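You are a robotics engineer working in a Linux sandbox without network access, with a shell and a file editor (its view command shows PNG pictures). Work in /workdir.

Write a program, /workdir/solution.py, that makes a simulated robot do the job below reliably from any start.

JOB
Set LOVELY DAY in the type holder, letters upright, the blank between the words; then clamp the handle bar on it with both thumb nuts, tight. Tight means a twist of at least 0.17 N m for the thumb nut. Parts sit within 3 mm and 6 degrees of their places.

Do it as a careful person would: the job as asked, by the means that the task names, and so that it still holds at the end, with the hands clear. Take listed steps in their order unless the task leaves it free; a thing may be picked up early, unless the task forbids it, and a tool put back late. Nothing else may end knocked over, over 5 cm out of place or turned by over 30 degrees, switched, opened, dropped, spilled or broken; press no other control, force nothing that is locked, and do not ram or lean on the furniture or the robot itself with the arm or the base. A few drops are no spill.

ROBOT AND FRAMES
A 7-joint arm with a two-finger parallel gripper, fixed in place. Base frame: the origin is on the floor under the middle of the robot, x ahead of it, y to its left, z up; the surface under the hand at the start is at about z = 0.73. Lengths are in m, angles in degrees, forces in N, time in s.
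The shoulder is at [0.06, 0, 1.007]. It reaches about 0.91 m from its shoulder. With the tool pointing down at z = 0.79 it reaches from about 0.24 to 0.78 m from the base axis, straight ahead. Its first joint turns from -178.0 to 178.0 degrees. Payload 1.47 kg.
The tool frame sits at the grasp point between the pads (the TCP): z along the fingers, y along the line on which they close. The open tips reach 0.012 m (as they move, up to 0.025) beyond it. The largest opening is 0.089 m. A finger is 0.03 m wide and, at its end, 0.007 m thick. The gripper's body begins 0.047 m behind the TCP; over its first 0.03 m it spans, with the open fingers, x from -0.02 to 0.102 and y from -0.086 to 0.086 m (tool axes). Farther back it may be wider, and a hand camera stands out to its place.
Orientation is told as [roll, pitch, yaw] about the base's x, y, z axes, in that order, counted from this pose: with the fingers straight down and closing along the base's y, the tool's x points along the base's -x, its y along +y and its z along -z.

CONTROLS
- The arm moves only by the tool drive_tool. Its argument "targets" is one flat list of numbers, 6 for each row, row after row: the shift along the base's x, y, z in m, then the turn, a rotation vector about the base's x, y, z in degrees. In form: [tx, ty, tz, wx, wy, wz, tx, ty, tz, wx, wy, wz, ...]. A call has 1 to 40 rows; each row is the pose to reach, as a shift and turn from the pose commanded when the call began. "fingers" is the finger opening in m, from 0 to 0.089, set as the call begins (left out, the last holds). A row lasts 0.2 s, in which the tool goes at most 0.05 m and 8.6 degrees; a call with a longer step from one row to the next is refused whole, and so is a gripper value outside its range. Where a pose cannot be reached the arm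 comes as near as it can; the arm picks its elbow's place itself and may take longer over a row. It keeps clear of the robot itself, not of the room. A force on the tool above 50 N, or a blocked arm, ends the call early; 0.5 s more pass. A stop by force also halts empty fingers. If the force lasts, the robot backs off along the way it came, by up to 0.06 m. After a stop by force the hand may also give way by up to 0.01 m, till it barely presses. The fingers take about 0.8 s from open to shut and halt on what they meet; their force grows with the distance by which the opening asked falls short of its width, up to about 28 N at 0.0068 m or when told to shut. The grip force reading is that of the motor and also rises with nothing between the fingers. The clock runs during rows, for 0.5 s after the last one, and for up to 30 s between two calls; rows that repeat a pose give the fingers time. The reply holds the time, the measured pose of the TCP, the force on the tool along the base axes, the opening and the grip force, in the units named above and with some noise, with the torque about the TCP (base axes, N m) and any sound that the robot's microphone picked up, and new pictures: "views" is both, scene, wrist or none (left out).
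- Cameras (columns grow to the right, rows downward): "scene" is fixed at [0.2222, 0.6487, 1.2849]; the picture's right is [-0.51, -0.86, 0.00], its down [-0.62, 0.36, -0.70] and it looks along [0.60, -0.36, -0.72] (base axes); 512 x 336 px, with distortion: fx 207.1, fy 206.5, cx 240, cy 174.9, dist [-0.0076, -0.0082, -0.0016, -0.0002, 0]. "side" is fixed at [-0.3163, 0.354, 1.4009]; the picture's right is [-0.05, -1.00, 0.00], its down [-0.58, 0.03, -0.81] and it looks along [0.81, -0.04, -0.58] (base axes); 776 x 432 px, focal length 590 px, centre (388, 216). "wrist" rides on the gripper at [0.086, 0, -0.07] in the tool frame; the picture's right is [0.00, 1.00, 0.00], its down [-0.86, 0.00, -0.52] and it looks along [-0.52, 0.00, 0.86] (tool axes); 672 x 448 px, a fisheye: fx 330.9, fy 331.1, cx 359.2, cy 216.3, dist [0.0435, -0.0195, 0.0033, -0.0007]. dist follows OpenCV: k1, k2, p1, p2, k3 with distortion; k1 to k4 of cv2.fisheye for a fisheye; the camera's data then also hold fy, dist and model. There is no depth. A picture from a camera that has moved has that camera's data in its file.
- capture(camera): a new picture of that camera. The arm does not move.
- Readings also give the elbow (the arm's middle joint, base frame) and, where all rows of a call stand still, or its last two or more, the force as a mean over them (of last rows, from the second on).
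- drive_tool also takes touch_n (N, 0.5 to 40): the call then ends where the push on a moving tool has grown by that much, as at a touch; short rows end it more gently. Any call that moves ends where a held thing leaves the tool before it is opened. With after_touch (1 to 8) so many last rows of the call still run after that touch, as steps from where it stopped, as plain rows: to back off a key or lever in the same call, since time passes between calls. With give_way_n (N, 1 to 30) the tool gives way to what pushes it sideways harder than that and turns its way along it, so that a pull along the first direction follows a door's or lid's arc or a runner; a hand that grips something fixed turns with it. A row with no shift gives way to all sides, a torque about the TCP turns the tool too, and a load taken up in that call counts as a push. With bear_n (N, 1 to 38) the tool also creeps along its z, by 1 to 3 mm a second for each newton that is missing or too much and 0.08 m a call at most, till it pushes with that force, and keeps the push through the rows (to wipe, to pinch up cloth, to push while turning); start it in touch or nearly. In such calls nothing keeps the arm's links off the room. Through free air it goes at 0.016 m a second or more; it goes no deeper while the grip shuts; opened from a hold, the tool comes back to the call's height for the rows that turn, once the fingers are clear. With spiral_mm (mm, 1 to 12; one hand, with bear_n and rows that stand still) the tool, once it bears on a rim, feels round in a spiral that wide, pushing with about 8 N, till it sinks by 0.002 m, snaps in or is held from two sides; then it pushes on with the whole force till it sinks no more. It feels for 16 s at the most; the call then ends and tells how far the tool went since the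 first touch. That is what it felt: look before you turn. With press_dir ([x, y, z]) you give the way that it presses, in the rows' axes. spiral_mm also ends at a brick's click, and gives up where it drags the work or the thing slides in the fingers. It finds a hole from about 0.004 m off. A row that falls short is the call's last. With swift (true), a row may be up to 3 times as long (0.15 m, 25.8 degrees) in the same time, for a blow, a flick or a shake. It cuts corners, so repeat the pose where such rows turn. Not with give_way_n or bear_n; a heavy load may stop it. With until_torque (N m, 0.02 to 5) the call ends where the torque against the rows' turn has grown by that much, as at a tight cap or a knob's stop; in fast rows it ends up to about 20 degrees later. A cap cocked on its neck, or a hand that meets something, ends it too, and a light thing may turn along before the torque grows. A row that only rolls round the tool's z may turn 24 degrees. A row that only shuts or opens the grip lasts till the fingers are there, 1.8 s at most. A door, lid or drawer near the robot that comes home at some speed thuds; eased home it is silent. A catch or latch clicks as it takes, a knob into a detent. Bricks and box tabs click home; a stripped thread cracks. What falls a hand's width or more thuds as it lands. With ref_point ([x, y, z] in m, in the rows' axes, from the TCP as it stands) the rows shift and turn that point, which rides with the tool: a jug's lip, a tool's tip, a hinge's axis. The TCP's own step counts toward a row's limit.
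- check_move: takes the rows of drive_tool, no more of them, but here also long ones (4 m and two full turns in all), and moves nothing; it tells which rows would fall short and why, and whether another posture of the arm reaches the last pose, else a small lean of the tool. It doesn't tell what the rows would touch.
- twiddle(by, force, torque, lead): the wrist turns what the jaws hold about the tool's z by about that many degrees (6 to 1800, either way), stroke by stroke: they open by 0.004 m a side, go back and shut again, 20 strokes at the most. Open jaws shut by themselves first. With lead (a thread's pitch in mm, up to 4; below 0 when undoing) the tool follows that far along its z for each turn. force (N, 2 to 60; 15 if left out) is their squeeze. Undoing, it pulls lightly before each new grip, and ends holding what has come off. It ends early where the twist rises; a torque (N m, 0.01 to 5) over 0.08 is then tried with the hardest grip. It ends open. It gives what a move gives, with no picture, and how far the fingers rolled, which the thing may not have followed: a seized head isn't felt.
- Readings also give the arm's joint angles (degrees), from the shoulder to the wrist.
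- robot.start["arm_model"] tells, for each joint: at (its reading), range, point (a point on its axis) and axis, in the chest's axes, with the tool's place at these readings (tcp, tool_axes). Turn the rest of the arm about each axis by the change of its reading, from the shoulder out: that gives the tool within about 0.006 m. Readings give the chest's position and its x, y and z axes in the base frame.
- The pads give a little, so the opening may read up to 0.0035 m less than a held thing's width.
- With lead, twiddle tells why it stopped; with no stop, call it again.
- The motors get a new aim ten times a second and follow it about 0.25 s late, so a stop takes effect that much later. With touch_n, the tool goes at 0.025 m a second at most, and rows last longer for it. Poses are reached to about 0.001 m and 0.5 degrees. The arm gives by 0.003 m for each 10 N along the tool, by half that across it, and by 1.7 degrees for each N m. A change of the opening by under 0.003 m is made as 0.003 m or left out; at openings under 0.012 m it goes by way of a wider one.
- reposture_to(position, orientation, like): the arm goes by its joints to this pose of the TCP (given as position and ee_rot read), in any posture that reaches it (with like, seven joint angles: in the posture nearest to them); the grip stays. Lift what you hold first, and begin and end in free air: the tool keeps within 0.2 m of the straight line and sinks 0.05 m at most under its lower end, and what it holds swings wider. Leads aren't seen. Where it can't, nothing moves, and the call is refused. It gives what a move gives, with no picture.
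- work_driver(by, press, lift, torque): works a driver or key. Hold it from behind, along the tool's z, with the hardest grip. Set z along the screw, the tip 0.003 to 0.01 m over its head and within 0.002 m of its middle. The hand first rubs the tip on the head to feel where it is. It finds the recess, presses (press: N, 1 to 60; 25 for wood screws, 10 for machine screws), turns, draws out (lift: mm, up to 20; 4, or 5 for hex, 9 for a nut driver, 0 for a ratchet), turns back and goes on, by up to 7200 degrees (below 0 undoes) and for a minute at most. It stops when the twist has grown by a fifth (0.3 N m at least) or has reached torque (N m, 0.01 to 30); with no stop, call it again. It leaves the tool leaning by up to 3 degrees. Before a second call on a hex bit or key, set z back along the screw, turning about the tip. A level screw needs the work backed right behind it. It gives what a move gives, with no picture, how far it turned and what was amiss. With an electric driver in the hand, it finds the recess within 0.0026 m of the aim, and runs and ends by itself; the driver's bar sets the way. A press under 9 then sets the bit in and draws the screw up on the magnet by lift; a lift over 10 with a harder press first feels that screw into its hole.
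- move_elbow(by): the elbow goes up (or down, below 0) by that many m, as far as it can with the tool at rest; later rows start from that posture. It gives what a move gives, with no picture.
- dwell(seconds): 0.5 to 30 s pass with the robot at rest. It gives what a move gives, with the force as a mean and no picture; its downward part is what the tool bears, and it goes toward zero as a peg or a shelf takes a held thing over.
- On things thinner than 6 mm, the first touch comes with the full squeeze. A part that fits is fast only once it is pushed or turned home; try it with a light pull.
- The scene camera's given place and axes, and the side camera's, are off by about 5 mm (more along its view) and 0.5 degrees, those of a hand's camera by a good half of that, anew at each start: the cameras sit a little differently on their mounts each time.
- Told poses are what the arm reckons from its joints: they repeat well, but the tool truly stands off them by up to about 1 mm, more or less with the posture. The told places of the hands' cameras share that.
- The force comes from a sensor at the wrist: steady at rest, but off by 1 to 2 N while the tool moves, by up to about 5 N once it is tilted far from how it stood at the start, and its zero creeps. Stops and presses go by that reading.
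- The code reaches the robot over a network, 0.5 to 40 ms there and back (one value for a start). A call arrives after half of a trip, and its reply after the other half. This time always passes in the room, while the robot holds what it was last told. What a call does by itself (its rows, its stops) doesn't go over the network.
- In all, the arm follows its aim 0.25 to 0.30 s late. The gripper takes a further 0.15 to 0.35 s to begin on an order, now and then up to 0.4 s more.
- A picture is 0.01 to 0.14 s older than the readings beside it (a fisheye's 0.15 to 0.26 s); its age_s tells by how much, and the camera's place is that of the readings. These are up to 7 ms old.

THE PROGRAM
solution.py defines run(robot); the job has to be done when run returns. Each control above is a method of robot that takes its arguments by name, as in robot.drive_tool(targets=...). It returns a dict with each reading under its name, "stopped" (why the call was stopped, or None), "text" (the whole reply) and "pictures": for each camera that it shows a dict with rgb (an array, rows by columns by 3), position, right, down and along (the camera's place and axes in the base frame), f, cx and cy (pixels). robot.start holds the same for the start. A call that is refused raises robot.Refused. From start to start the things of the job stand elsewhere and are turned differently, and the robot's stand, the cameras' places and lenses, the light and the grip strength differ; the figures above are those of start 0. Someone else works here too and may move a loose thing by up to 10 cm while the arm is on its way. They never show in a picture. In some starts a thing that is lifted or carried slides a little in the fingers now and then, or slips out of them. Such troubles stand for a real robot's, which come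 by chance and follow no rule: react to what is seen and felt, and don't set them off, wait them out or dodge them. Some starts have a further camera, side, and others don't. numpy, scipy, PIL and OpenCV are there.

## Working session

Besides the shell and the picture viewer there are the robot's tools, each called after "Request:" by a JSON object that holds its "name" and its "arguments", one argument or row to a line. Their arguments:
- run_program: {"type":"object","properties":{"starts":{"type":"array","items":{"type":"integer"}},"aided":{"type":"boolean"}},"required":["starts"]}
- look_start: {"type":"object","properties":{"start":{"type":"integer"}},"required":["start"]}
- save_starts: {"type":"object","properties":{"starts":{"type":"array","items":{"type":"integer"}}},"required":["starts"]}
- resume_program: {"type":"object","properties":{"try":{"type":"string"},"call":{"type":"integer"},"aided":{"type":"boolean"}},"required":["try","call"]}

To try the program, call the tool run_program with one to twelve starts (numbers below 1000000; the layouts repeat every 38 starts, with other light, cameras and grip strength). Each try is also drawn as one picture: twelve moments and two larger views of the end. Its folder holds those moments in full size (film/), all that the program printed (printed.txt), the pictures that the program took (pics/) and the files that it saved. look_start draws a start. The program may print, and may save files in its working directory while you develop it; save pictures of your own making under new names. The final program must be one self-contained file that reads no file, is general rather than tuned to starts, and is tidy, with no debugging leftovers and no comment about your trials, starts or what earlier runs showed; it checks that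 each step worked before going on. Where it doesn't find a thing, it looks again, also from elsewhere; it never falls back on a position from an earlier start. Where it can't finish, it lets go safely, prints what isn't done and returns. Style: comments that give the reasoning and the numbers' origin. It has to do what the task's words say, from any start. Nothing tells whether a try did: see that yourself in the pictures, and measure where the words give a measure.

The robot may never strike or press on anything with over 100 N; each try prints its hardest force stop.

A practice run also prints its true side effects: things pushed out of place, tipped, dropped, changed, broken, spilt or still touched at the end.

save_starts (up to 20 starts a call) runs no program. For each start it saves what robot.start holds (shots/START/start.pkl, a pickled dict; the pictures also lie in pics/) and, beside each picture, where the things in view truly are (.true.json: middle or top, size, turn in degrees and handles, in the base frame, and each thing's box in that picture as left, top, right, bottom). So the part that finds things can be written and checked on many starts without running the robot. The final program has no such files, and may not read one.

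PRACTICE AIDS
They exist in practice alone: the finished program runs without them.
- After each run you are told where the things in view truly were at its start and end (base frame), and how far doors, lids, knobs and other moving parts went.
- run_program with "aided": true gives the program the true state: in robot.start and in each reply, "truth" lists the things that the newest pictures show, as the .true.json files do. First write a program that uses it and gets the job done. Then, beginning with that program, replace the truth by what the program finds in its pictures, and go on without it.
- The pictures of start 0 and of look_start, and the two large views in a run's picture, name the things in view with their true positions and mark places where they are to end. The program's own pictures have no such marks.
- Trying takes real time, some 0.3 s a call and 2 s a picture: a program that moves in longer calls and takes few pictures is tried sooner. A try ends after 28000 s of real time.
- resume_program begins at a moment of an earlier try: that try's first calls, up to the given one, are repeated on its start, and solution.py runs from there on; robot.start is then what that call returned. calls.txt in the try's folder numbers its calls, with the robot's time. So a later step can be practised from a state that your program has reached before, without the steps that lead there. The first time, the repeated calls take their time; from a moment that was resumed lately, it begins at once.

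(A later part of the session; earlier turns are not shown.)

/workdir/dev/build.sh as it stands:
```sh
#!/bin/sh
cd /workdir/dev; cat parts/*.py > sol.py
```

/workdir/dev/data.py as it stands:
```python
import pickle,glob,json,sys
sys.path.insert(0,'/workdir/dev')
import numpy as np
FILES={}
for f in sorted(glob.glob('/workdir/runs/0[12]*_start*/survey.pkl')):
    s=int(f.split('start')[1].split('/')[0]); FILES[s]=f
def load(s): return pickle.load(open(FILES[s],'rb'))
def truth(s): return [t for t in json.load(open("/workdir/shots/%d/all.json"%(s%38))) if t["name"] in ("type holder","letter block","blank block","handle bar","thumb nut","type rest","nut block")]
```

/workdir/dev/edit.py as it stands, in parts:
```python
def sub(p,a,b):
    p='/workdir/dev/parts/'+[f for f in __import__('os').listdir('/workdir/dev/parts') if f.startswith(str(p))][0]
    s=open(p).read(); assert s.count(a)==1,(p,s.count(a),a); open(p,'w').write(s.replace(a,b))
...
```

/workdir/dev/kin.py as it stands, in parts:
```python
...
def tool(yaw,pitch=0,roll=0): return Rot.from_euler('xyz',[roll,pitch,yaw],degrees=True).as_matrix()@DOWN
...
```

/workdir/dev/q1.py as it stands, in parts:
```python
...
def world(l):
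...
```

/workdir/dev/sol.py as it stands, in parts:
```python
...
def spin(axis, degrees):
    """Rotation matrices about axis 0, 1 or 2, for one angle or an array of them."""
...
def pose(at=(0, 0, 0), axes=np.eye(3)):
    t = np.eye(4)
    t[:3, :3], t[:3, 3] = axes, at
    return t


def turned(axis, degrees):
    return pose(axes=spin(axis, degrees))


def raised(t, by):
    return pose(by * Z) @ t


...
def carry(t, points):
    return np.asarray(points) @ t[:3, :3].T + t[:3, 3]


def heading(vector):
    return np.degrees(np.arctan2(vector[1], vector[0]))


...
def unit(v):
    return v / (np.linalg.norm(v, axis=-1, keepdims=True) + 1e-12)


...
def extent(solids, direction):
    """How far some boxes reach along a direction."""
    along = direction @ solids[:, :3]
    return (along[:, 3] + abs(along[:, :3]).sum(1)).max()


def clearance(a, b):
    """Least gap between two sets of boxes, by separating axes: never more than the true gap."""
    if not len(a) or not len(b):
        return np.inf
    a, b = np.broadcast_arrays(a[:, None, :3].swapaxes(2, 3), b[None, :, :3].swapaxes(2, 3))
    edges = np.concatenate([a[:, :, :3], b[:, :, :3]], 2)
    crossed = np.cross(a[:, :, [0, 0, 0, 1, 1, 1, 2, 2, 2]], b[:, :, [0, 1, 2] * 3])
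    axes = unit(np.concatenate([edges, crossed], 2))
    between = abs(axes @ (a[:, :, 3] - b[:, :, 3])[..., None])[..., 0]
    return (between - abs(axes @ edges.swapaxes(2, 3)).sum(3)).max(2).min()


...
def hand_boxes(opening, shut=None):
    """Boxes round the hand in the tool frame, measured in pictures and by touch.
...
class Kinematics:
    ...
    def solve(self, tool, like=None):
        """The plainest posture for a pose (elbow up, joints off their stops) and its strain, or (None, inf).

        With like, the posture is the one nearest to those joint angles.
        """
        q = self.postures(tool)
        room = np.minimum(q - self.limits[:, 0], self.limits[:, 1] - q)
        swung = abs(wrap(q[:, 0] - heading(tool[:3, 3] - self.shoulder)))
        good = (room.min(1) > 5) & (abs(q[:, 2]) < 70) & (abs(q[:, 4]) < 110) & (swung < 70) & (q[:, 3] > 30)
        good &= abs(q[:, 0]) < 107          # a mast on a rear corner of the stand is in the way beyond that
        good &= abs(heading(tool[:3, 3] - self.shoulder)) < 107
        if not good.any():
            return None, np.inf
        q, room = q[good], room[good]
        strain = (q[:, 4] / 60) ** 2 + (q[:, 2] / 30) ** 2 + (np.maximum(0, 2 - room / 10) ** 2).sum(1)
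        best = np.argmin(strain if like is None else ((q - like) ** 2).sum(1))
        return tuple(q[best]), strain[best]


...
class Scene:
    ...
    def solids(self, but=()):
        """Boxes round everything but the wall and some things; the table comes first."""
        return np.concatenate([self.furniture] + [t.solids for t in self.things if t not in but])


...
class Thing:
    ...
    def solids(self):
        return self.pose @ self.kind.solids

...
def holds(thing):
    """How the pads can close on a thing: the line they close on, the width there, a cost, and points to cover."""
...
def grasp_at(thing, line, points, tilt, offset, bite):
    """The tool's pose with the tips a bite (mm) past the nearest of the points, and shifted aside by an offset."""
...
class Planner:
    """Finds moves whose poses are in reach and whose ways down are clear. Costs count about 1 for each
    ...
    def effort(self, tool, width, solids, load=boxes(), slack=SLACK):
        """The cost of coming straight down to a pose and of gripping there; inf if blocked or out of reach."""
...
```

```bash
cd /workdir; cat dev/parts/20_picture.py dev/parts/40_table.py; cat dev/wrapper.py dev/trace.py dev/rp.py dev/q1.py dev/edit.py
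```

```text
# ---------------------------------------------------------------- pictures

def materials(rgb):
    """Masks of the materials, by log colour ratios. They count from the dull red of the table, which takes
    out the camera's cast and exposure; the limits lie midway between the values measured on the parts."""
    r, g, b = np.log(rgb + 2).transpose(2, 0, 1)
    reddish = (r - g > 0.17) & (b - g > -0.5 * (r - g)) & (b < r - 0.1) & (g > np.median(g) - 0.7)
    light, red, blue = (v - np.median(v[reddish] if reddish.any() else v) for v in (g, r - g, b - g))
    return {"table": (red > -0.17) & (abs(blue) < 0.1),
            "bare": (red > -0.08) & (red < 0.1) & (abs(blue) < 0.06),      # table beyond all doubt
            "slate": (red < -0.36) & (blue > 0.06) & (light < 0.45),
            "brown": (red < -0.12) & (blue < -0.03) & (blue > -0.2),
            "wood": (blue < -0.2) & (blue > -0.58),
            "brass": blue < -0.58,
            "rubber": (red > 0.14) & (blue > -0.2),
            "white": (red < -0.25) & (abs(blue) < 0.15) & (light > 0.2)}


class Picture:
    """A picture with its camera. The lens follows OpenCV's models; the tiny tangential terms are left out."""

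    def __init__(self, data, hand=boxes()):
        self.hand = hand                    # boxes round the hand and what it held, which hide what is behind
        axes = Rotation.from_matrix(np.transpose([data["right"], data["down"], data["along"]])).as_matrix()
        self.told = self.eye = pose(data["position"], axes)
        self.focus = np.array([data["f"], data.get("fy", data["f"])])
        self.centre = np.array([data["cx"], data["cy"]])
        self.fisheye = data.get("model") == "fisheye"
        self.bend = list(data.get("dist", [0, 0]))[:4 if self.fisheye else 2]

        rgb = np.asarray(data["rgb"], np.float32)
        self.size = np.array(rgb.shape[1::-1])
        self.ink = rgb[..., 1:].mean(2)     # without red, a label's red underline is as dark as its letter
        soft = cv2.GaussianBlur(rgb, (0, 0), 0.8)
        self.blue = np.log(soft[..., 2] + 2)
        self.masks = materials(soft)
        across, down = (cv2.Sobel(soft, cv2.CV_32F, *d) / 8 / np.median(soft) for d in ((1, 0), (0, 1)))
        self.edges = np.dstack([(down * down).sum(2), -2 * (across * down).sum(2), (across * across).sum(2)])

    def project(self, points):
        """Pixel coordinates of points in the base frame; far outside for what the lens cannot see."""
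        p = np.float32((points - self.eye[:3, 3]) @ self.eye[:3, :3])
        aside = np.hypot(p[..., 0], p[..., 1]) + 1e-9
        angle = np.arctan2(aside, p[..., 2])
        r = angle if self.fisheye else np.tan(np.minimum(angle, 1.1))
        r = np.where(angle < 1.03, r * np.polyval(self.bend[::-1] + [1], r * r), 9)
        return p[..., :2] * (r / aside)[..., None] * self.focus + self.centre

    def sample(self, layer, points):
        """A layer of this picture at points in the base frame; zero outside the picture."""
        return lookup(layer, self.project(points))

    def sees(self, points, solids=boxes()):
        """Which points are in the picture and hidden neither by the hand nor by some boxes."""
        seen = (abs(self.project(points) - self.size / 2) < self.size / 2 - 3).all(-1)
        for box in inverse(np.concatenate([self.hand, solids])):
            eye = carry(box, self.eye[:3, 3])
            ray = carry(box, points[seen]) - eye
            enters, leaves = ((-np.sign(ray) - eye) / ray).max(1), ((np.sign(ray) - eye) / ray).min(1)
            seen[seen] = (enters < 0) | (enters > np.minimum(leaves, 1))
        return seen

    def outline(self, points):
        """The pixels within the convex outline of some points, with a rim of two."""
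        uv = np.int32(np.clip(self.project(points), -2000, 2000).round()).reshape(-1, 2)
        mask = cv2.fillConvexPoly(np.zeros(self.size[::-1], np.uint8), cv2.convexHull(uv), 1)
        return cv2.dilate(mask, np.ones((5, 5))) > 0

    def detail(self, points):
        """Pixels to the mm at some points."""
        return self.focus[0] * MM / np.linalg.norm(points - self.eye[:3, 3], axis=-1)


def lookup(layer, uv):
    flat = np.float32(uv).reshape(-1, 2)
    rows = np.resize(flat, (len(flat) // 1024 + 1, 1024, 2))        # remap wants a picture of moderate sides
    values = cv2.remap(np.float32(layer), rows, None, cv2.INTER_LINEAR)
    return values.reshape(-1, *layer.shape[2:])[:len(flat)].reshape(uv.shape[:-1] + layer.shape[2:])


# ---------------------------------------------------------------- the table and the wall

def largest_patch(mask):
    patches, _ = ndimage.label(ndimage.binary_opening(mask, iterations=3))
    return patches == 1 + np.bincount(patches.ravel(), minlength=2)[1:].argmax()


def table_round(points):
    """The table's top round some points: a pose (x along it, y toward the wall), half length and half width."""
    if len(points) < 2000:
        raise Trouble("the table is not in sight")
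    centre, size, angle = cv2.minAreaRect(np.float32(points[:, :2]))
    angle += 90 * (size[1] > size[0])
    angle += 180 * (np.dot(spin(2, angle)[:2, 1], centre) < 0)
    return pose((*centre, TABLE), spin(2, angle)), np.sort(size)[::-1] / 2


def guess_table(pictures):
    """A first idea of the table, from all that any picture shows of it."""
    grid = lattice(*[np.arange(-1, 1.1, 5 * MM)] * 2, TABLE)
    tops = [largest_patch(picture.sample(picture.masks["table"], grid) > 0.5) for picture in pictures]
    return table_round(grid[largest_patch(np.any(tops, 0))])


class Scene:
    """What is known to stand where."""

    def __init__(self):
        self.things = []

    def set_table(self, table, half, wall_gap):
        self.table, self.half = table, half
        x, y = half / MM
        y += wall_gap / MM
        # Higher up, the wall carries a light switch. What stands beyond the table's ends is not known.
        self.wall = table @ boxes((-2000, 2000, y, y + 200, -100, 1000), (-2000, 2000, y - 20, y, 330, 1000))
        self.furniture = table @ boxes((-2000, 2000, -2000, 2000, -200, 0), (x + 100, 2000, -500, y, 0, 250),
                                       (-2000, -x - 100, -500, y, 0, 250))

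    def all(self, *kinds):
        return [thing for thing in self.things if thing.kind in kinds]

    @property
    def sky(self):
        """The height from which on the air is free: 15 mm over the tallest thing, or over the 55 mm of the bar."""
        return max([TABLE + 55 * MM] + [extent(thing.solids, Z) for thing in self.things]) + 15 * MM

    def has_room(self, solids):
        """Whether some boxes lie over the table, well in from its edges."""
        solids = inverse(self.table) @ solids
        return all(extent(solids, side * axis) < half - 25 * MM
                   for axis, half in zip((X, Y), self.half) for side in (1, -1))

    def solids(self, but=()):
        """Boxes round everything but the wall and some things; the table comes first."""
        return np.concatenate([self.furniture] + [t.solids for t in self.things if t not in but])


import sys; sys.path.insert(0,'/workdir/dev')
import importlib.util as u
sp=u.spec_from_file_location('devtrace','/workdir/dev/trace.py'); m=u.module_from_spec(sp); sp.loader.exec_module(m)
import sol
m.install(sol,keep=True)
sol.MISHAPS=6
run=sol.run
"""dev only: logs what the job does to trace.txt in the run's folder"""
import sys,pickle,time,os; sys.path.insert(0,'/workdir/dev')
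import numpy as np
def install(sol,keep=False):
    from scipy.spatial.transform import Rotation
    S=sol
    np.set_printoptions(precision=1,suppress=True,linewidth=220,floatmode='fixed')
    G={}
    out=open('trace.txt','w')
    def clock(): return G['J'].arm.reply['clock']
    def say(*a): print('%5.0f'%clock(),*a,file=out,flush=True)
    def nm(t): return t.letter or {'letter block':'?','blank block':'_'}.get(t.kind.name,t.kind.name.split()[-1])
    def tilt(t): return np.degrees(np.arccos(np.clip(-t[2,2],-1,1)))
    def err(thing,where):
        tr=G['J'].arm.reply.get('truth')
        if not tr: return ''
        c=[t for t in tr if t['name']==thing.kind.name and 'centre' in t]
        if not c: return ''
        z={'type holder':.026,'handle bar':.0273}.get(thing.kind.name,0)
        p=S.carry(where,(0,0,z))
        t=min(c,key=lambda t:np.linalg.norm(np.array(t['centre'])-p))
        dy=(S.heading(where[:3,0])-t.get('yaw',0)+90)%180-90
        return 'ERR %s yaw %.0f tilt %s/%.0f'%((p-t['centre'])*1e3,dy if thing.kind is not S.NUT else 0,t.get('tilt'),np.degrees(np.arccos(np.clip(where[2,2],-1,1))))
    def wrapm(cls,name,after=None,before=None):
        if not hasattr(cls,name): return
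        f=getattr(cls,name)
        def g(self,*a,**k):
            c=before(self,*a,**k) if before else None
            r=f(self,*a,**k)
            if after: after(self,r,c,*a,**k)
            return r
        setattr(cls,name,g)
    def inited(s,r,c,robot):
        G.update(J=s)
        if keep: pickle.dump(robot.start,open('start.pkl','wb'))
    wrapm(S.Job,'__init__',inited)
    _jump=S.Arm.jump
    def jump(self,tool,q,*a):
        q0=np.array(self.reply['joint angles'])
        try: return _jump(self,tool,q,*a)
        except self.robot.Refused as e:
            say('   REFUSED',q0,np.array(q),str(e)[:150]); raise
    S.Arm.jump=jump
    wrapm(S.Arm,'travel',lambda s,r,c,g:r or say('   NOWAY',np.array(s.reply['joint angles']),s.kinematics.solve(g),g[:3].ravel().round(3).tolist()))
    def driven(s,r,c,poses,**k):
        if not r and not s.reply['stopped'] and 'bear_n' not in k: say('   SHORT',(s.at[:3,3]-poses[-1][:3,3])*1e3,S.turn_between(poses[-1],s.at),k,np.array(s.reply['joint angles']),[l for l in s.reply['text'].split('\n') if 'short' in l or 'row' in l])
    wrapm(S.Arm,'drive',driven)
    last={}
    _climb=S.climb
    def climb2(*a,**k):
        r=_climb(*a,**k); last['r']=r; return r
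    S.climb=climb2
    _refit=S.Eyes.refit
    count=[0]
    def refit(self,thing,pictures,spread,*a,**k):
        w0=thing.pose.copy(); axes=np.eye(3)
        try: return _refit(self,thing,pictures,spread,*a,**k)
        finally:
            w,m=last['r']; held=thing not in self.scene.things
            say('   %s %s m %.2f d %s r %s'%('inhand' if held else 'refit',nm(thing),m,(w[:3,3]-w0[:3,3])@axes*1e3,S.turn_between(w0,w)@axes),err(thing,w0 if held else w))
            if keep:
                count[0]+=1
                pickle.dump(dict(reply=self.arm.reply,at=self.arm.at,askew=self.askew,kind=thing.kind.name,letter=thing.letter,pose=w0,fit=w,held=held,
                    load=self.arm.load,grip=G['J'].hand.grasp and G['J'].hand.grasp.grip,holding=G['J'].hand.held and (G['J'].hand.held.kind.name,G['J'].hand.held.letter),things=[(t.kind.name,t.pose,t.letter) for t in self.scene.things]),open('fit%03d.pkl'%count[0],'wb'))
    S.Eyes.refit=refit
    wrapm(S.Hand,'pick',None,lambda s,t,g:say('PICK',nm(t),t.at*1e3,'tilt %.0f'%tilt(t.pose@S.inverse(g.grip)),'grip',g.grip[:3,3]*1e3,'w %.0f'%(g.width*1e3)))
    wrapm(S.Hand,'lower',lambda s,r,c,t,*a,**k:say('   lower short %.1f xy %s tilt %.0f'%(r*1e3,(s.arm.at[:2,3]-t[:2,3])*1e3,tilt(t)),s.arm.force,(s.arm.reply['stopped'] or '')[:40]))
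    def glanced(s,r,c):
        h=G['J'].hand
        if h.held and s.arm.reply.get('truth'): say('   held',nm(h.held),err(h.held,s.arm.at@h.grasp.grip),'toolx',s.arm.at[:3,0])
    wrapm(S.Eyes,'glance',glanced)
    wrapm(S.Hand,'ease_in',lambda s,r,c,t,up:say('   eased %.1f up %.0f xy %s'%((s.arm.at[2,3]-t[2,3])*1e3,up*1e3,(s.arm.at[:2,3]-t[:2,3])*1e3),s.arm.force,'grip',s.arm.reply['grip_force']))
    wrapm(S.Hand,'press',lambda s,r,c,*a,**k:say('   PRESS',a,k,'sank %.1f'%(r*1e3),s.arm.force,(s.arm.reply['stopped'] or '')[:40]))
    _pi=S.Picture.__init__
    def pi(self,data,*a): _pi(self,data,*a); self.data=data
    S.Picture.__init__=pi
    wrapm(S.Hand,'park',None,lambda s,g:say('PARK',g[:3,3]*1e3))
    wrapm(S.Job,'nut_height',lambda s,r,c,*a:say('   height %.1f'%(r*1e3)))
    _ft=S.find_things
    def ft(scene,pictures):
        count[0]+=1
        if keep: pickle.dump(dict(table=scene.table,half=scene.half,pics=[(p.data,p.hand,p.eye) for p in pictures]),open('survey%03d.pkl'%count[0],'wb'))
        r=_ft(scene,pictures); say('SURVEY',len(pictures),' '.join(nm(t)+('' if t.upright else '~') for t in r))
        return r
    S.find_things=ft
    _tw=S.Job.twist
    def tw(self,*a):
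        r=_tw(self,*a); last.setdefault('tw',[]).append('%.0f'%(r*100)); last['f']=max(last.get('f',0),np.hypot(*self.arm.force[:2])); return r
    S.Job.twist=tw
    wrapm(S.Job,'turn_nut',lambda s,r,c,*a,**k:say('TURNED %d %.0f %.2f'%a,k,'%.2f'%r,'maxF %.1f'%last.pop('f',0),'\n        twists',' '.join(last.pop('tw',[]))))
    wrapm(S.Planner,'stroke',lambda s,r,c,*a:say('   stroke tilt %.0f half %.0f'%(tilt(r[0]),r[1])))
    def noted(s,r,c,reply):
        for l in reply.get('text','').split('\n'):
            if l.startswith('sound') or 'microph' in l or 'heard' in l: 
                if 'J' in G: say('   SOUND',l[:80])
    wrapm(S.Arm,'note',noted)
    wrapm(S.Hand,'let_go',None,lambda s:say('LET GO',s.arm.width,s.arm.reply['stopped'],'|',sys.exc_info()[1]))
    return say
"""load wrist pictures from a run's pics folder"""
import sys,json,glob,pickle,time; sys.path.insert(0,'/workdir/dev')
from sol import *
from PIL import Image
np.set_printoptions(precision=2,suppress=True,linewidth=200)
MOUNT=pose((0.086,0,-0.07),Rotation.from_matrix(np.transpose([[0,1,0],[-.856,0,-.517],[-.517,0,.856]])).as_matrix())
def pics(run,lo,hi,askew=None):
    if askew is None: askew=pickle.load(open('/workdir/runs/%s/fit001.pkl'%run,'rb'))['askew']
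    out=[]
    for f in sorted(glob.glob('/workdir/runs/%s/pics/*_wrist.png'%run)):
        n=int(f.split('/')[-1].split('_')[0])
        if lo<=n<=hi:
            d=json.load(open(f[:-3]+'json')); d['rgb']=np.array(Image.open(f).convert('RGB'))
            p=Picture(d); p.hand=p.told@inverse(MOUNT)@hand_boxes(WIDE); p.eye=p.told@askew; p.rgb=d['rgb']; out.append(p)
    return out
def scene_of(s):
    f=[k for k in range(s%38,80,38) if glob.glob('/workdir/dev/cache/all%d.pkl'%k)][0]
    A,tb,half,T=pickle.load(open('/workdir/dev/cache/all%d.pkl'%f,'rb')); sc=Scene(); sc.set_table(tb,half,.013); return sc
def nm(t): return (t.letter or {'letter block':'?','blank block':'_'}.get(t.kind.name,t.kind.name.split()[-1]))+('' if t.upright else '~')
KINDS={k.name:k for k in (LETTER,BLANK,NUT,HOLDER,BAR,REST,NUT_BLOCK)}
def survey(f):
    d=pickle.load(open('/workdir/runs/'+f,'rb')); sc=Scene(); sc.set_table(d['table'],d['half'],.013); P=[]
    for data,hand,eye in d['pics']:
        p=Picture(data,hand); p.eye=eye; p.rgb=np.asarray(data['rgb']); P.append(p)
    return sc,P
class Fake:
    class Refused(Exception): pass
    def __init__(s,st): s.start=st
def state(run,n,start=3):
    """scene and arm at a saved fit"""
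    d=pickle.load(open('/workdir/runs/%s/fit%03d.pkl'%(run,n),'rb'))
    s=pickle.load(open(sorted(glob.glob('/workdir/runs/%s/survey*.pkl'%run))[0],'rb')); sc=Scene(); sc.set_table(s['table'],s['half'],.013)
    sc.things=[Thing(KINDS[k],w,l) for k,w,l in d['things']]
    arm=Arm(Fake(pickle.load(open('/workdir/shots/%d/start.pkl'%start,'rb'))),sc); arm.note(d['reply']); arm.aim=arm.at
    return d,sc,arm
import sys,time,os; sys.path.insert(0,'/workdir/dev')
from data import *; from sol import *
import multiprocessing as mp
np.set_printoptions(precision=1,suppress=True,linewidth=200)
KINDS={k.name:k for k in (LETTER,BLANK,NUT,HOLDER,BAR,REST,NUT_BLOCK)}
W=json.load(open('/workdir/dev/walls.json'))
class Fake:
    def __init__(s,st): s.start=st
def world(l):
    sc=Scene(); st=pickle.load(open('/workdir/shots/%d/start.pkl'%l,'rb')); arm=Arm(Fake(st),sc)
    f=[s for s in FILES if s%38==l and os.path.exists('/workdir/dev/cache/all%d.pkl'%s)]
    if f:
        A,tb,half,T=pickle.load(open('/workdir/dev/cache/all%d.pkl'%f[0],'rb')); sc.set_table(tb,half,.013); sc.things=[Thing(KINDS[n],levelled(w) if n=="thumb nut" else w,c) for n,w,c in T]
    else:
        tb,half=guess_table([Picture(p) for p in st['pictures'].values()]); n,b=W[str(l)]; b=round((b+.02)/.05)*.05-.016
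        R=spin(2,n-90); sc.set_table(pose(R@[(R.T@tb[:3,3])[0],b-.21,TABLE],R),np.array([.542,.21]),.013); L=list('AYELDOYVL')
        for t in truth(l):
            k=KINDS[t['name']]; z=TABLE+{LETTER:TALL/2,BLANK:15,NUT:8.5}.get(k,0)*MM
            sc.things.append(Thing(k,pose((*t['centre'][:2],z),spin(2,t['yaw']+90*(k is NUT_BLOCK))),L.pop(0) if k is LETTER else None))
    return sc,arm
def desc(m):
    t0=m.thing.pose@inverse(m.grasp.grip); t1=m.goal@inverse(m.grasp.grip); f=lambda t:np.degrees(np.arccos(np.clip(-t[2,2],-1,1)))
    return '%.0f/%.0f'%(f(t0),f(t1))
def simulate(sc,arm):
    pl=Planner(sc,arm); h=sc.all(HOLDER)[0]; out=''; keep=[]
    if h.pose[:3,1]@h.at<0: h.pose=h.pose@turned(2,180)
    def go(choices,goals,tag):
        nonlocal out
        for k in range(5):
            m=pl.next_move(choices,goals,keep); fin=any(m.goal is g.pose for g in goals)
            d=desc(m); hi=(m.goal[2,3]-goals[0].pose[2,3])*1e3 if fin else 0
            if not fin or m.cost>3: out+=' %s%s(%s c%.0f%s)'%(tag if m.thing in choices else 'BLOCKER '+m.thing.kind.name,'' if fin else '>park',d,m.cost,' +%.0f'%hi if hi>1 else '')
            m.thing.pose=raised(m.goal,-hi*MM)
            if m.thing.kind is BLANK and m.thing.pose[2,2]<-.9: m.thing.pose=m.thing.pose@turned(0,180)
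            if fin or (not goals and m.thing in choices): return m.thing
        raise Trouble('loop')
    try:
        missing=list(WORDS.replace(' ',''))
        for t in sc.all(LETTER):
            if t.letter: missing.remove(t.letter)
        for t in sc.all(LETTER):
            if not t.letter:
                while not t.upright: go([t],[],'?')
                t.letter=missing.pop()
        for x,c in zip(POCKETS,WORDS):
            seat=h.pose@pose((x*MM,0,(TYPE_HEIGHT-(15 if c==' ' else TALL/2))*MM))
            goals=[Goal(cost,raised(seat,up*MM)@turned(2,a)) for cost,up in ((0,0),(4,9),(5,12.5)) for a in ((0,180) if c==' ' else (0,))]
            keep.append(go([t for t in (sc.all(BLANK) if c==' ' else sc.all(LETTER)) if t not in keep and (c==' ' or t.letter==c)],goals,c if c!=' ' else '_'))
        keep.append(go(sc.all(BAR),[Goal(0,raised(h.pose,MOUNTED*MM)@turned(2,a)) for a in (0,180)],'bar'))
        for e in ENDS:
            top=h.pose@pose((e*STUD*MM,0,57*MM))
            n=go([t for t in sc.all(NUT) if t not in keep],[Goal(0,top@turned(2,a)) for a in range(0,360,20)],'nut'); keep.append(n); n.pose=raised(n.pose,-.0057)
            tool,half=pl.stroke(n,n.pose)
            if half<45 or tool[2,2]>-.99: out+=' stroke(%.0f,%.0f)'%(np.degrees(np.arccos(-tool[2,2]-1e-9)),half)
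    except Trouble as e: out+=' TROUBLE %s'%e
    return out
def one(l):
    t0=time.time(); r=simulate(*world(l)); return '%d %.0fs'%(l,time.time()-t0)+r
if __name__=='__main__':
    with mp.Pool(2) as p:
        for r in p.imap(one,[int(a) for a in sys.argv[1:]] or range(38)): print(r,flush=True)
def sub(p,a,b):
    p='/workdir/dev/parts/'+[f for f in __import__('os').listdir('/workdir/dev/parts') if f.startswith(str(p))][0]
    s=open(p).read(); assert s.count(a)==1,(p,s.count(a),a); open(p,'w').write(s.replace(a,b))
def cut(p,a,b,new):
    p='/workdir/dev/parts/'+[f for f in __import__('os').listdir('/workdir/dev/parts') if f.startswith(str(p))][0]
    s=open(p).read(); i=s.index(a); j=s.index(b,i+1) if b else len(s); open(p,'w').write(s[:i]+new+s[j:])
```

```bash
cd /workdir; export OMP_NUM_THREADS=1 OPENBLAS_NUM_THREADS=1; grep -h "REFUSED\|NOWAY" runs/042_start*/trace.txt runs/039_start*/trace.txt | cut -c1-260 | head -40; ls runs/042_start134 | head -20; tail -3 runs/042_start134/calls.txt | cut -c1-300; cat dev/q2.py
```

```text
  712    REFUSED [-48.8 -42.6  -0.8 163.8  17.6  51.6 -69.1] [-45.8 -46.3  -0.9 165.5  17.2  53.7 -68.8] it found no way there; nothing moved
  712    REFUSED [-51.1 -38.5  -1.6 161.7  17.1  49.5 -69.1] [-45.8 -46.3  -0.9 165.5  17.2  53.7 -68.8] it found no way there; nothing moved
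  712    REFUSED [-55.0 -30.1  -4.0 157.6  16.5  45.2 -69.6] [-45.8 -46.3  -0.9 165.5  17.2  53.7 -68.8] it found no way there; nothing moved
  712    REFUSED [-55.0 -30.1  -4.0 157.6  16.5  45.2 -69.6] [-36.7 -62.5   2.2 173.5  17.9  62.2 -68.0] it found no way there; nothing moved
  714    REFUSED [-50.2 -40.7  -2.7 159.3  15.1  53.7 -67.0] [-47.8 -44.2  -2.1 161.6  15.6  55.1 -67.3] it found no way there; nothing moved
  714    REFUSED [-50.2 -40.7  -2.7 159.3  15.1  53.7 -67.0] [-45.5 -47.7  -1.5 163.9  16.0  56.6 -67.5] it found no way there; nothing moved
  714    REFUSED [-54.3 -32.9  -5.1 154.3  14.1  51.0 -67.1] [-45.5 -47.7  -1.5 163.9  16.0  56.6 -67.5] it found no way there; nothing moved
  714    REFUSED [-54.3 -32.9  -5.1 154.3  14.1  51.0 -67.1] [-36.7 -62.5   2.2 173.5  17.9  62.2 -68.0] it found no way there; nothing moved
  716    REFUSED [-49.9 -42.9  -3.1 154.5  13.3  60.6 -64.6] [-48.0 -46.2  -2.0 157.7  14.4  60.9 -65.4] it found no way there; nothing moved
  716    REFUSED [-49.9 -42.9  -3.1 154.5  13.3  60.6 -64.6] [-46.1 -49.4  -1.0 160.8  15.4  61.1 -66.2] it found no way there; nothing moved
  716    REFUSED [-55.5 -36.3  -4.1 148.2  12.9  60.1 -64.5] [-46.1 -49.4  -1.0 160.8  15.4  61.1 -66.2] it found no way there; nothing moved
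  716    REFUSED [-55.5 -36.3  -4.1 148.2  12.9  60.1 -64.5] [-36.7 -62.5   2.2 173.5  17.9  62.2 -68.0] it found no way there; nothing moved
  716    NOWAY [-49.9 -42.9  -3.1 154.5  13.3  60.6 -64.6] ((np.float64(-36.654808354051866), np.float64(-62.52745201671489), np.float64(2.168043381712149), np.float64(173.48138129596464), np.float64(17.942705965136767), np.float64(62.154871802473764), np.floa
  716    REFUSED [-49.9 -42.9  -3.1 154.5  13.3  60.6 -64.6] [-48.5 -46.6  -1.4 157.2  14.8  61.7 -65.0] it found no way there; nothing moved
  716    REFUSED [-49.9 -42.9  -3.1 154.5  13.3  60.6 -64.6] [-47.1 -50.3   0.2 159.9  16.3  62.9 -65.3] it found no way there; nothing moved
  716    REFUSED [-49.9 -42.9  -3.1 154.5  13.3  60.6 -64.6] [-44.3 -57.7   3.5 165.2  19.2  65.2 -66.0] it found no way there; nothing moved
  716    REFUSED [-49.9 -42.9  -3.1 154.5  13.3  60.6 -64.6] [-38.8 -72.5  10.1 176.0  25.1  69.7 -67.5] it found no way there; nothing moved
  719    REFUSED [-49.9 -43.5  -3.3 151.8  12.8  63.8 -63.8] [-49.9 -43.6  -3.3 151.3  12.9  64.4 -63.8] it found no way there; nothing moved
  719    REFUSED [-49.9 -43.4  -3.3 152.4  12.9  63.2 -64.0] [-49.9 -43.6  -3.3 151.3  12.9  64.4 -63.8] it found no way there; nothing moved
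  719    REFUSED [-49.9 -43.4  -3.3 152.4  12.9  63.2 -64.0] [-49.9 -43.7  -3.4 150.1  12.8  65.6 -63.5] it found no way there; nothing moved
  719    REFUSED [-49.9 -42.9  -3.1 154.5  13.3  60.6 -64.6] [-49.9 -43.7  -3.4 150.1  12.8  65.6 -63.5] it found no way there; nothing moved
  720    REFUSED [-49.8 -43.5  -3.4 150.5  12.6  65.1 -63.4] [-50.0 -43.5  -3.2 149.4  12.7  66.2 -63.3] it found no way there; nothing moved
  720    REFUSED [-49.9 -43.5  -3.3 151.8  12.8  63.8 -63.8] [-50.0 -43.5  -3.2 149.4  12.7  66.2 -63.3] it found no way there; nothing moved
  720    REFUSED [-49.9 -43.5  -3.3 151.8  12.8  63.8 -63.8] [-50.2 -43.6  -3.2 146.9  12.6  68.7 -62.9] it found no way there; nothing moved
  720    REFUSED [-49.9 -43.5  -3.3 151.8  12.8  63.8 -63.8] [-50.5 -43.7  -3.0 142.0  12.5  73.5 -62.0] it found no way there; nothing moved
  720    NOWAY [-49.8 -43.5  -3.4 150.5  12.6  65.1 -63.4] ((np.float64(-38.769621128279375), np.float64(-72.48521247660119), np.float64(10.107637685281365), np.float64(175.98806442977312), np.float64(25.100153862996155), np.float64(69.70222368406377), np.floa
  720    REFUSED [-49.8 -43.5  -3.4 150.5  12.6  65.1 -63.4] [-50.5 -49.2   0.6 153.7  16.5  68.1 -65.2] it found no way there; nothing moved
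  720    REFUSED [-49.8 -43.5  -3.4 150.5  12.6  65.1 -63.4] [-51.2 -54.9   4.5 156.9  20.5  71.2 -67.0] it found no way there; nothing moved
  720    REFUSED [-49.8 -43.5  -3.4 150.5  12.6  65.1 -63.4] [-52.5 -66.3  12.5 163.2  28.3  77.2 -70.7] it found no way there; nothing moved
  720    REFUSED [-49.8 -43.5  -3.4 150.5  12.6  65.1 -63.4] [-55.2 -89.1  28.4 175.9  44.0  89.4 -78.0] it found no way there; nothing moved
  720    REFUSED [-49.8 -43.6  -3.4 149.9  12.5  65.8 -63.2] [-49.9 -43.6  -3.4 149.3  12.5  66.3 -63.2] it found no way there; nothing moved
  720    REFUSED [-49.8 -43.5  -3.4 150.5  12.6  65.1 -63.4] [-49.9 -43.6  -3.4 149.3  12.5  66.3 -63.2] it found no way there; nothing moved
  720    REFUSED [-49.8 -43.5  -3.4 150.5  12.6  65.1 -63.4] [-49.9 -43.6  -3.3 148.2  12.5  67.5 -63.0] it found no way there; nothing moved
  720    REFUSED [-49.8 -43.5  -3.4 150.5  12.6  65.1 -63.4] [-50.1 -43.8  -3.2 145.9  12.3  69.9 -62.5] it found no way there; nothing moved
  722    REFUSED [-48.9 -43.1  -4.0 137.3  11.2  77.4 -60.2] [-49.7 -48.9   0.0 142.1  15.3  78.9 -62.4] it found no way there; nothing moved
  722    REFUSED [-48.9 -43.1  -4.0 137.3  11.2  77.4 -60.2] [-50.5 -54.6   4.1 147.0  19.4  80.4 -64.7] it found no way there; nothing moved
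  722    REFUSED [-48.9 -43.1  -4.0 137.3  11.2  77.4 -60.2] [-52.1 -66.1  12.2 156.6  27.6  83.4 -69.1] it found no way there; nothing moved
  722    REFUSED [-48.9 -43.1  -4.0 137.3  11.2  77.4 -60.2] [-55.2 -89.1  28.4 175.9  44.0  89.4 -78.0] it found no way there; nothing moved
  722    NOWAY [-48.9 -43.1  -4.0 137.3  11.2  77.4 -60.2] ((np.float64(-55.22601597038824), np.float64(-89.10869563067482), np.float64(28.350320046640167), np.float64(175.9197973923228), np.float64(44.04004159687474), np.float64(89.39142746610582), np.float64
  887    REFUSED [-49.3 -42.7  -0.2 163.8  17.6  51.7 -69.1] [-46.0 -46.3  -0.7 165.5  17.3  53.7 -68.9] it found no way there; nothing moved
calls.txt
film
film.png
fit002.pkl
fit003.pkl
fit004.pkl
fit005.pkl
fit006.pkl
fit007.pkl
fit008.pkl
fit009.pkl
fit010.pkl
fit011.pkl
fit012.pkl
fit013.pkl
fit014.pkl
fit015.pkl
fit016.pkl
fit017.pkl
fit018.pkl
611 1306.3 s drive_tool
612 1307.1 s drive_tool
613 1308.0 s drive_tool
"""offline: run the whole job's motions (kinematics only) on a fake robot, to test routes"""
from q1 import *
import sol
class Sim:
    class Refused(Exception): pass
    def __init__(s,st): s.start=st
def rig(arm,log):
    K=arm.kinematics
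    def setat(t,q=None):
        arm.at=arm.aim=t
        if q is None:
            Q=K.postures(t); q0=np.array(arm.reply['joint angles'])
            q=Q[np.argmin((abs(Q-q0)**2).sum(1))] if len(Q) else q0
        arm.reply=dict(arm.reply); arm.reply['joint angles']=q; arm.reply['stopped']=None
    def line(goal,**k): setat(goal); return True
    def jump(t,q): setat(t,q); log.append('j')
    arm.line=line; arm.jump=jump
    arm.robot.Refused=Sim.Refused
    return setat
def trial(l,seed):
    sc,arm=world(l); rng=np.random.default_rng(seed); pl=Planner(sc,arm); pl.whim=seed%4; pl.dice=rng; log=[]; rig(arm,log)
    th=sc.all(LETTER)[seed%9]; sc.things.remove(th)
    # drop it somewhere on its side
    for _ in range(200):
        ax=rng.integers(2); p=carry(sc.table,(rng.uniform(-.45,.45),rng.uniform(-.19,.17),0))
        w=pose(p+(10 if ax==0 else 8)*MM*Z,spin(2,rng.uniform(0,360))@spin(ax,90))
        if .3<np.hypot(*(p[:2]-[.06,0]))<.72 and clearance(w@LETTER.solids,sc.solids()[1:])>3*MM: break
    th.pose=w; sc.things.append(th); out=''
    for k in range(4):
        try: m=pl.next_move([th],[],[])
        except Trouble as e: return 'NOPLAN %s'%(th.at*1e3)
        arm.width=m.grasp.width+SLACK; tool=m.thing.pose@inverse(m.grasp.grip); out+=' '+desc(m)
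        if not arm.travel(arm.above(tool,boxes())): return out+' NOWAY to pick'
        arm.line(tool); sc.things.remove(m.thing); arm.load=m.grasp.grip@m.thing.kind.solids; arm.width=m.grasp.width
        arm.line(arm.above(tool,arm.load)); tool=m.goal@inverse(m.grasp.grip); log.clear()
        if not arm.travel(arm.above(tool,arm.load)): 
            return out+' NOWAY to put'
        out+=' j%d'%len(log)
        arm.line(tool); arm.load=boxes(); m.thing.pose=m.goal; sc.things.append(m.thing); arm.line(arm.above(tool,arm.load))
        if th.upright: return out
    return out+' LOOP'
def one(a):
    t0=time.time(); r=trial(*a); return '%s %.0fs %s'%(a,time.time()-t0,r)
if __name__=='__main__':
    n=int(sys.argv[1])
    with mp.Pool(2) as p:
        for r in p.imap(one,[(k%38,k) for k in range(int(sys.argv[2]) if sys.argv[2:] else 0,n)]): print(r,flush=True)
```

```bash
cd /workdir/dev; export OMP_NUM_THREADS=1 OPENBLAS_NUM_THREADS=1; python - <<'E'
from edit import *
sub(10,"    axes = unit(np.concatenate([edges, crossed], 2))\n","    axes = unit(np.concatenate([edges, crossed + 1e-10], 2))        # parallel edges give no axis: any one will do\n")
sub(30,"""        good &= abs(q[:, 0]) < 107          # a mast on a rear corner of the stand is in the way beyond that
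        good &= abs(heading(tool[:3, 3] - self.shoulder)) < 107
""","""        # A mast stands on a rear corner of the stand: the arm is neither to swing round to it nor to lean back on it.
        good &= (abs(q[:, 0]) < 107) & (abs(heading(tool[:3, 3] - self.shoulder)) < 107) & (q[:, 1] > -37)
""")
E
sh build.sh; time python q1.py 2>&1 | cut -c1-250
```

```text
0 29s L(24/24 c8 +9) O(12/12 c10 +12) V(12/12 c10 +12) E(12/12 c10 +12) L(12/12 c9 +12) Y(12/12 c9 +12) _(12/12 c9 +12) D>park(12/12 c0) D(12/12 c9 +12) A(12/12 c9 +12) Y(12/12 c9 +12) bar(36/36 c6) nut(24/24 c7) TROUBLE there is no room to turn a th
1 6s
2 4s
3 5s V(12/12 c6 +9) _(12/12 c3) D(12/12 c5 +9) stroke(0,34)
4 5s V(12/12 c9 +12) Y(12/12 c5) stroke(0,38)
5 5s L(12/12 c8 +12) nut(24/24 c4)
6 4s V(12/12 c4)
7 20s ?>park(36/54 c8) ?>park(36/54 c9) O(12/12 c9 +12) Y(12/12 c4) bar(18/18 c4) stroke(20,19)
8 5s L(12/12 c4) Y(12/12 c3) stroke(0,41)
9 5s E(12/12 c9 +12) A(12/12 c5 +9)
10 7s V(12/12 c6 +9) L(12/12 c4) _(12/12 c4) Y(12/12 c8 +12) nut>park(54/36 c15)
11 5s V(12/12 c7 +9) L(12/12 c3) Y(12/12 c5 +9)
12 5s O(12/12 c3) L(12/12 c4)
13 8s ?>park(0/0 c1) ?>park(36/54 c7) nut(24/24 c3)
14 8s ?>park(12/12 c2) ?>park(36/54 c7) O(12/12 c7 +9) L>park(24/24 c4)
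15 6s O(12/12 c3) V(12/12 c3) _>park(36/54 c6)
16 5s L(24/24 c8 +9) _(12/12 c7 +12) Y(12/12 c4) nut(24/24 c5) stroke(0,38)
17 7s
18 6s O(12/12 c10 +12) V(12/12 c6 +9) Y(12/12 c7 +9)
19 6s Y(12/12 c6 +9) A(12/12 c6 +9) Y(12/12 c8 +12)
20 9s ?>park(12/12 c1) ?>park(36/54 c7) O(12/12 c3) L(0/0 c4) Y(24/24 c8 +9)
21 5s ?>park(36/54 c6) O(12/12 c11 +12) Y(12/12 c6 +9) stroke(0,38)
22 6s E(24/24 c8 +9) Y(12/12 c7 +9)
23 4s L(0/0 c4) bar(18/18 c4)
24 11s V(12/12 c8 +12) L(12/12 c4) A(24/24 c9 +9) stroke(20,19)
25 6s ?>park(36/54 c7) E(12/12 c3) L(12/12 c5 +9)
26 7s E(12/12 c5) D(12/12 c8 +12) Y(12/12 c5 +9) stroke(0,41)
27 6s _(12/12 c3)
28 5s O(24/24 c9 +9) Y(12/12 c4)
29 8s stroke(0,22) stroke(50,19)
30 5s ?>park(36/54 c6) O(12/12 c4) D(12/12 c8 +12) A(12/12 c5 +9)
31 5s V(12/12 c4) A(12/12 c5) Y(36/36 c9)
32 4s O(24/24 c8 +9) E(12/12 c6 +9)
33 6s ?>park(16/46 c2) D(12/12 c7 +12) nut(12/12 c4)
34 6s L(12/12 c3) O(12/12 c9 +12) L(12/12 c8 +12) D(24/24 c8 +9) Y(12/12 c4)
35 7s ?>park(36/54 c7) O(24/24 c11 +12) V(0/0 c3) L(0/0 c4) Y(12/12 c7 +9) nut(24/24 c4)
36 5s O(12/12 c6 +9) L(12/12 c7 +9) A(12/12 c9 +12) stroke(0,34)
37 6s V(12/12 c4) L(12/12 c5 +9) Y(12/12 c6 +9) stroke(20,19)
real	2m13.988s
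user	4m17.252s
sys	0m3.265s
```

```bash
cd /workdir/dev; export OMP_NUM_THREADS=1 OPENBLAS_NUM_THREADS=1; cat > q5.py <<'E'
from q1 import *
for l in [0,7,24,29,37]:
    sc,arm=world(l); h=sc.all(HOLDER)[0]
    if h.pose[:3,1]@h.at<0: h.pose=h.pose@turned(2,180)
    print(l,'holder',h.at*1e3,'yaw',heading(h.pose[:3,0]),'table',heading(sc.table[:3,0]),sc.table[:3,3]*1e3,sc.half*1e3)
    for e in ENDS:
        p=carry(h.pose,(e*STUD*MM,0,0)); q=carry(inverse(sc.table),p)
        print('   stud',p*1e3,'to wall',(sc.half[1]+.015-q[1])*1e3,'r',np.hypot(p[0]-.06,p[1]))
    if l==0:
        for t in sc.things: print('   ',t.kind.name,t.letter,carry(inverse(sc.table),t.at)*1e3)
E
python q5.py
```

```text
0 holder [574.1 482.6 730. ] yaw -40.383074816097945 table -45.000000000000014 [446.4 364.9 730. ] [542. 209.]
   stud [483.4 559.7 730. ] to wall 60.01841063152958 r 0.7018258871635117
   stud [664.7 405.5 730. ] to wall 40.860988692637875 r 0.7280948372399978
    type holder None [  7.1 173.6   0. ]
    type rest None [-195.    -8.4    0. ]
    nut block None [280.1  -9.2   0. ]
    handle bar None [ 60.3 106.6   0. ]
    letter block L [-307.5   16.8   16.7]
    letter block Y [38.3  9.6 16.7]
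    letter block O [ 81.6 -32.7  16.7]
    letter block D [-200.3  132.4   16.7]
    letter block L [87.5 15.6 16.7]
    letter block V [-140.6 -136.1   16.7]
    letter block Y [-199.2 -132.6   16.7]
    letter block A [-16.  -30.4  16.7]
    letter block E [150.9 -66.9  16.7]
    thumb nut None [172.6  55.3   9.4]
    thumb nut None [328.3  87.3   8.7]
    blank block None [ -28.4 -152.6   14.8]
7 holder [ 386.6 -116.2  730. ] yaw -42.025729456007255 table -90.00000000000001 [475. -58. 730.] [543. 210.]
   stud [298.2 -36.6 730. ] to wall 401.7577685156185 r 0.2410331666817975
   stud [ 475.  -195.9  730. ] to wall 224.96083266587902 r 0.458951902675301
24 holder [ 399.1 -146.2  730. ] yaw -21.415988211755714 table -89.71208429336548 [474.8 -58.4 730. ] [543. 211.]
   stud [ 288.4 -102.8  730. ] to wall 412.68173643030053 r 0.25042897024289174
   stud [ 509.9 -189.7  730. ] to wall 191.5541808881928 r 0.48828152530304536
29 holder [299. 293. 730.] yaw -50.00000000000001 table -45.0 [452.6 359.1 730. ] [542. 210.]
   stud [222.5 384.2 730. ] to wall 370.0212521505925 r 0.4171178471154994
   stud [375.5 201.8 730. ] to wall 390.7643189245352 r 0.3745326442617931
37 holder [ 415. -108.  730.] yaw 179.0 table -90.0 [ 474.  -112.5  730. ] [542. 210.]
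   stud [ 534.  -110.1  730. ] to wall 165.0181242763895 r 0.48659606288874496
   stud [ 296.  -105.9  730. ] to wall 402.98187572361064 r 0.2586972585497816
```

View /workdir/start0/pics/000_side.png

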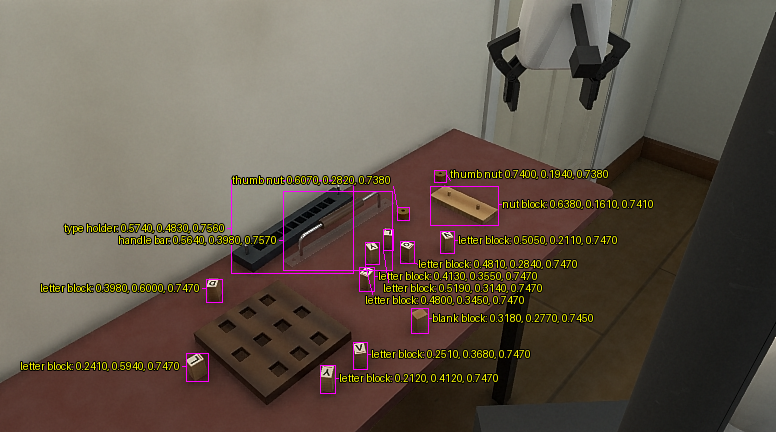

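```bash
cd /workdir/dev; export OMP_NUM_THREADS=1 OPENBLAS_NUM_THREADS=1; cat > q6.py <<'E'
from q1 import *
l=int(sys.argv[1]); sc,arm=world(l); h=sc.all(HOLDER)[0]
if h.pose[:3,1]@h.at<0: h.pose=h.pose@turned(2,180)
sc.things=[h,Thing(BAR,raised(h.pose,MOUNTED*MM))]+sc.all(REST,NUT_BLOCK)
pl=Planner(sc,arm); solids=sc.solids()
for e in ENDS:
    nut=Thing(NUT,h.pose@pose((e*STUD*MM,0,51.3*MM))); wheel=holds(nut)[0][3]
    print('end',e)
    for tilt in (0,20,-20,36,-36,50,-50,60,-60,70,-70):
      for off in (0,9,-9):
        s=''
        for a in np.arange(0,360,7.5):
            tool=grasp_at(nut,spin(2,a+heading(h.pose[:3,0]))@X,wheel,tilt,off,10)
            hand=tool@hand_boxes(.032,.024)
            if clearance(hand,sc.wall)<5*MM: c='w'
            elif -extent(hand,-Z)<TABLE+1.5*MM: c='t'
            elif clearance(np.concatenate([raised(hand,k*MM) for k in (0,15,35)]),solids)<1.2*MM: c='.'
            elif arm.kinematics.solve(tool)[0] is None: c='r'
            else:
                f=pl.effort(tool,.024,solids); c='a' if f==np.inf else '%d'%min(9,f)
            s+=c
        if any(c.isdigit() for c in s): print('%4d %3d'%(tilt,off),s)
E
python q6.py 0
```

```text
end -1
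  20  -9 wwwwww..wwwwwwwwwwwwwwwwwwwwwwwwwwwwwwww22wwwwww
 -20   9 wwwwwwwwwwwwwwww21..............wwwwwwwwwwwwwwww
  60   9 ..........wwwwwwwwwwwwwwwwwwwwwwwwwwww3.........
 -60  -9 wwwwwwwwwwwwww3...................wwwwwwwwwwwwww
  70   9 ..........wwwwwwwwwwwwwwwwwwwwwwwwwwww32........
end 1
```

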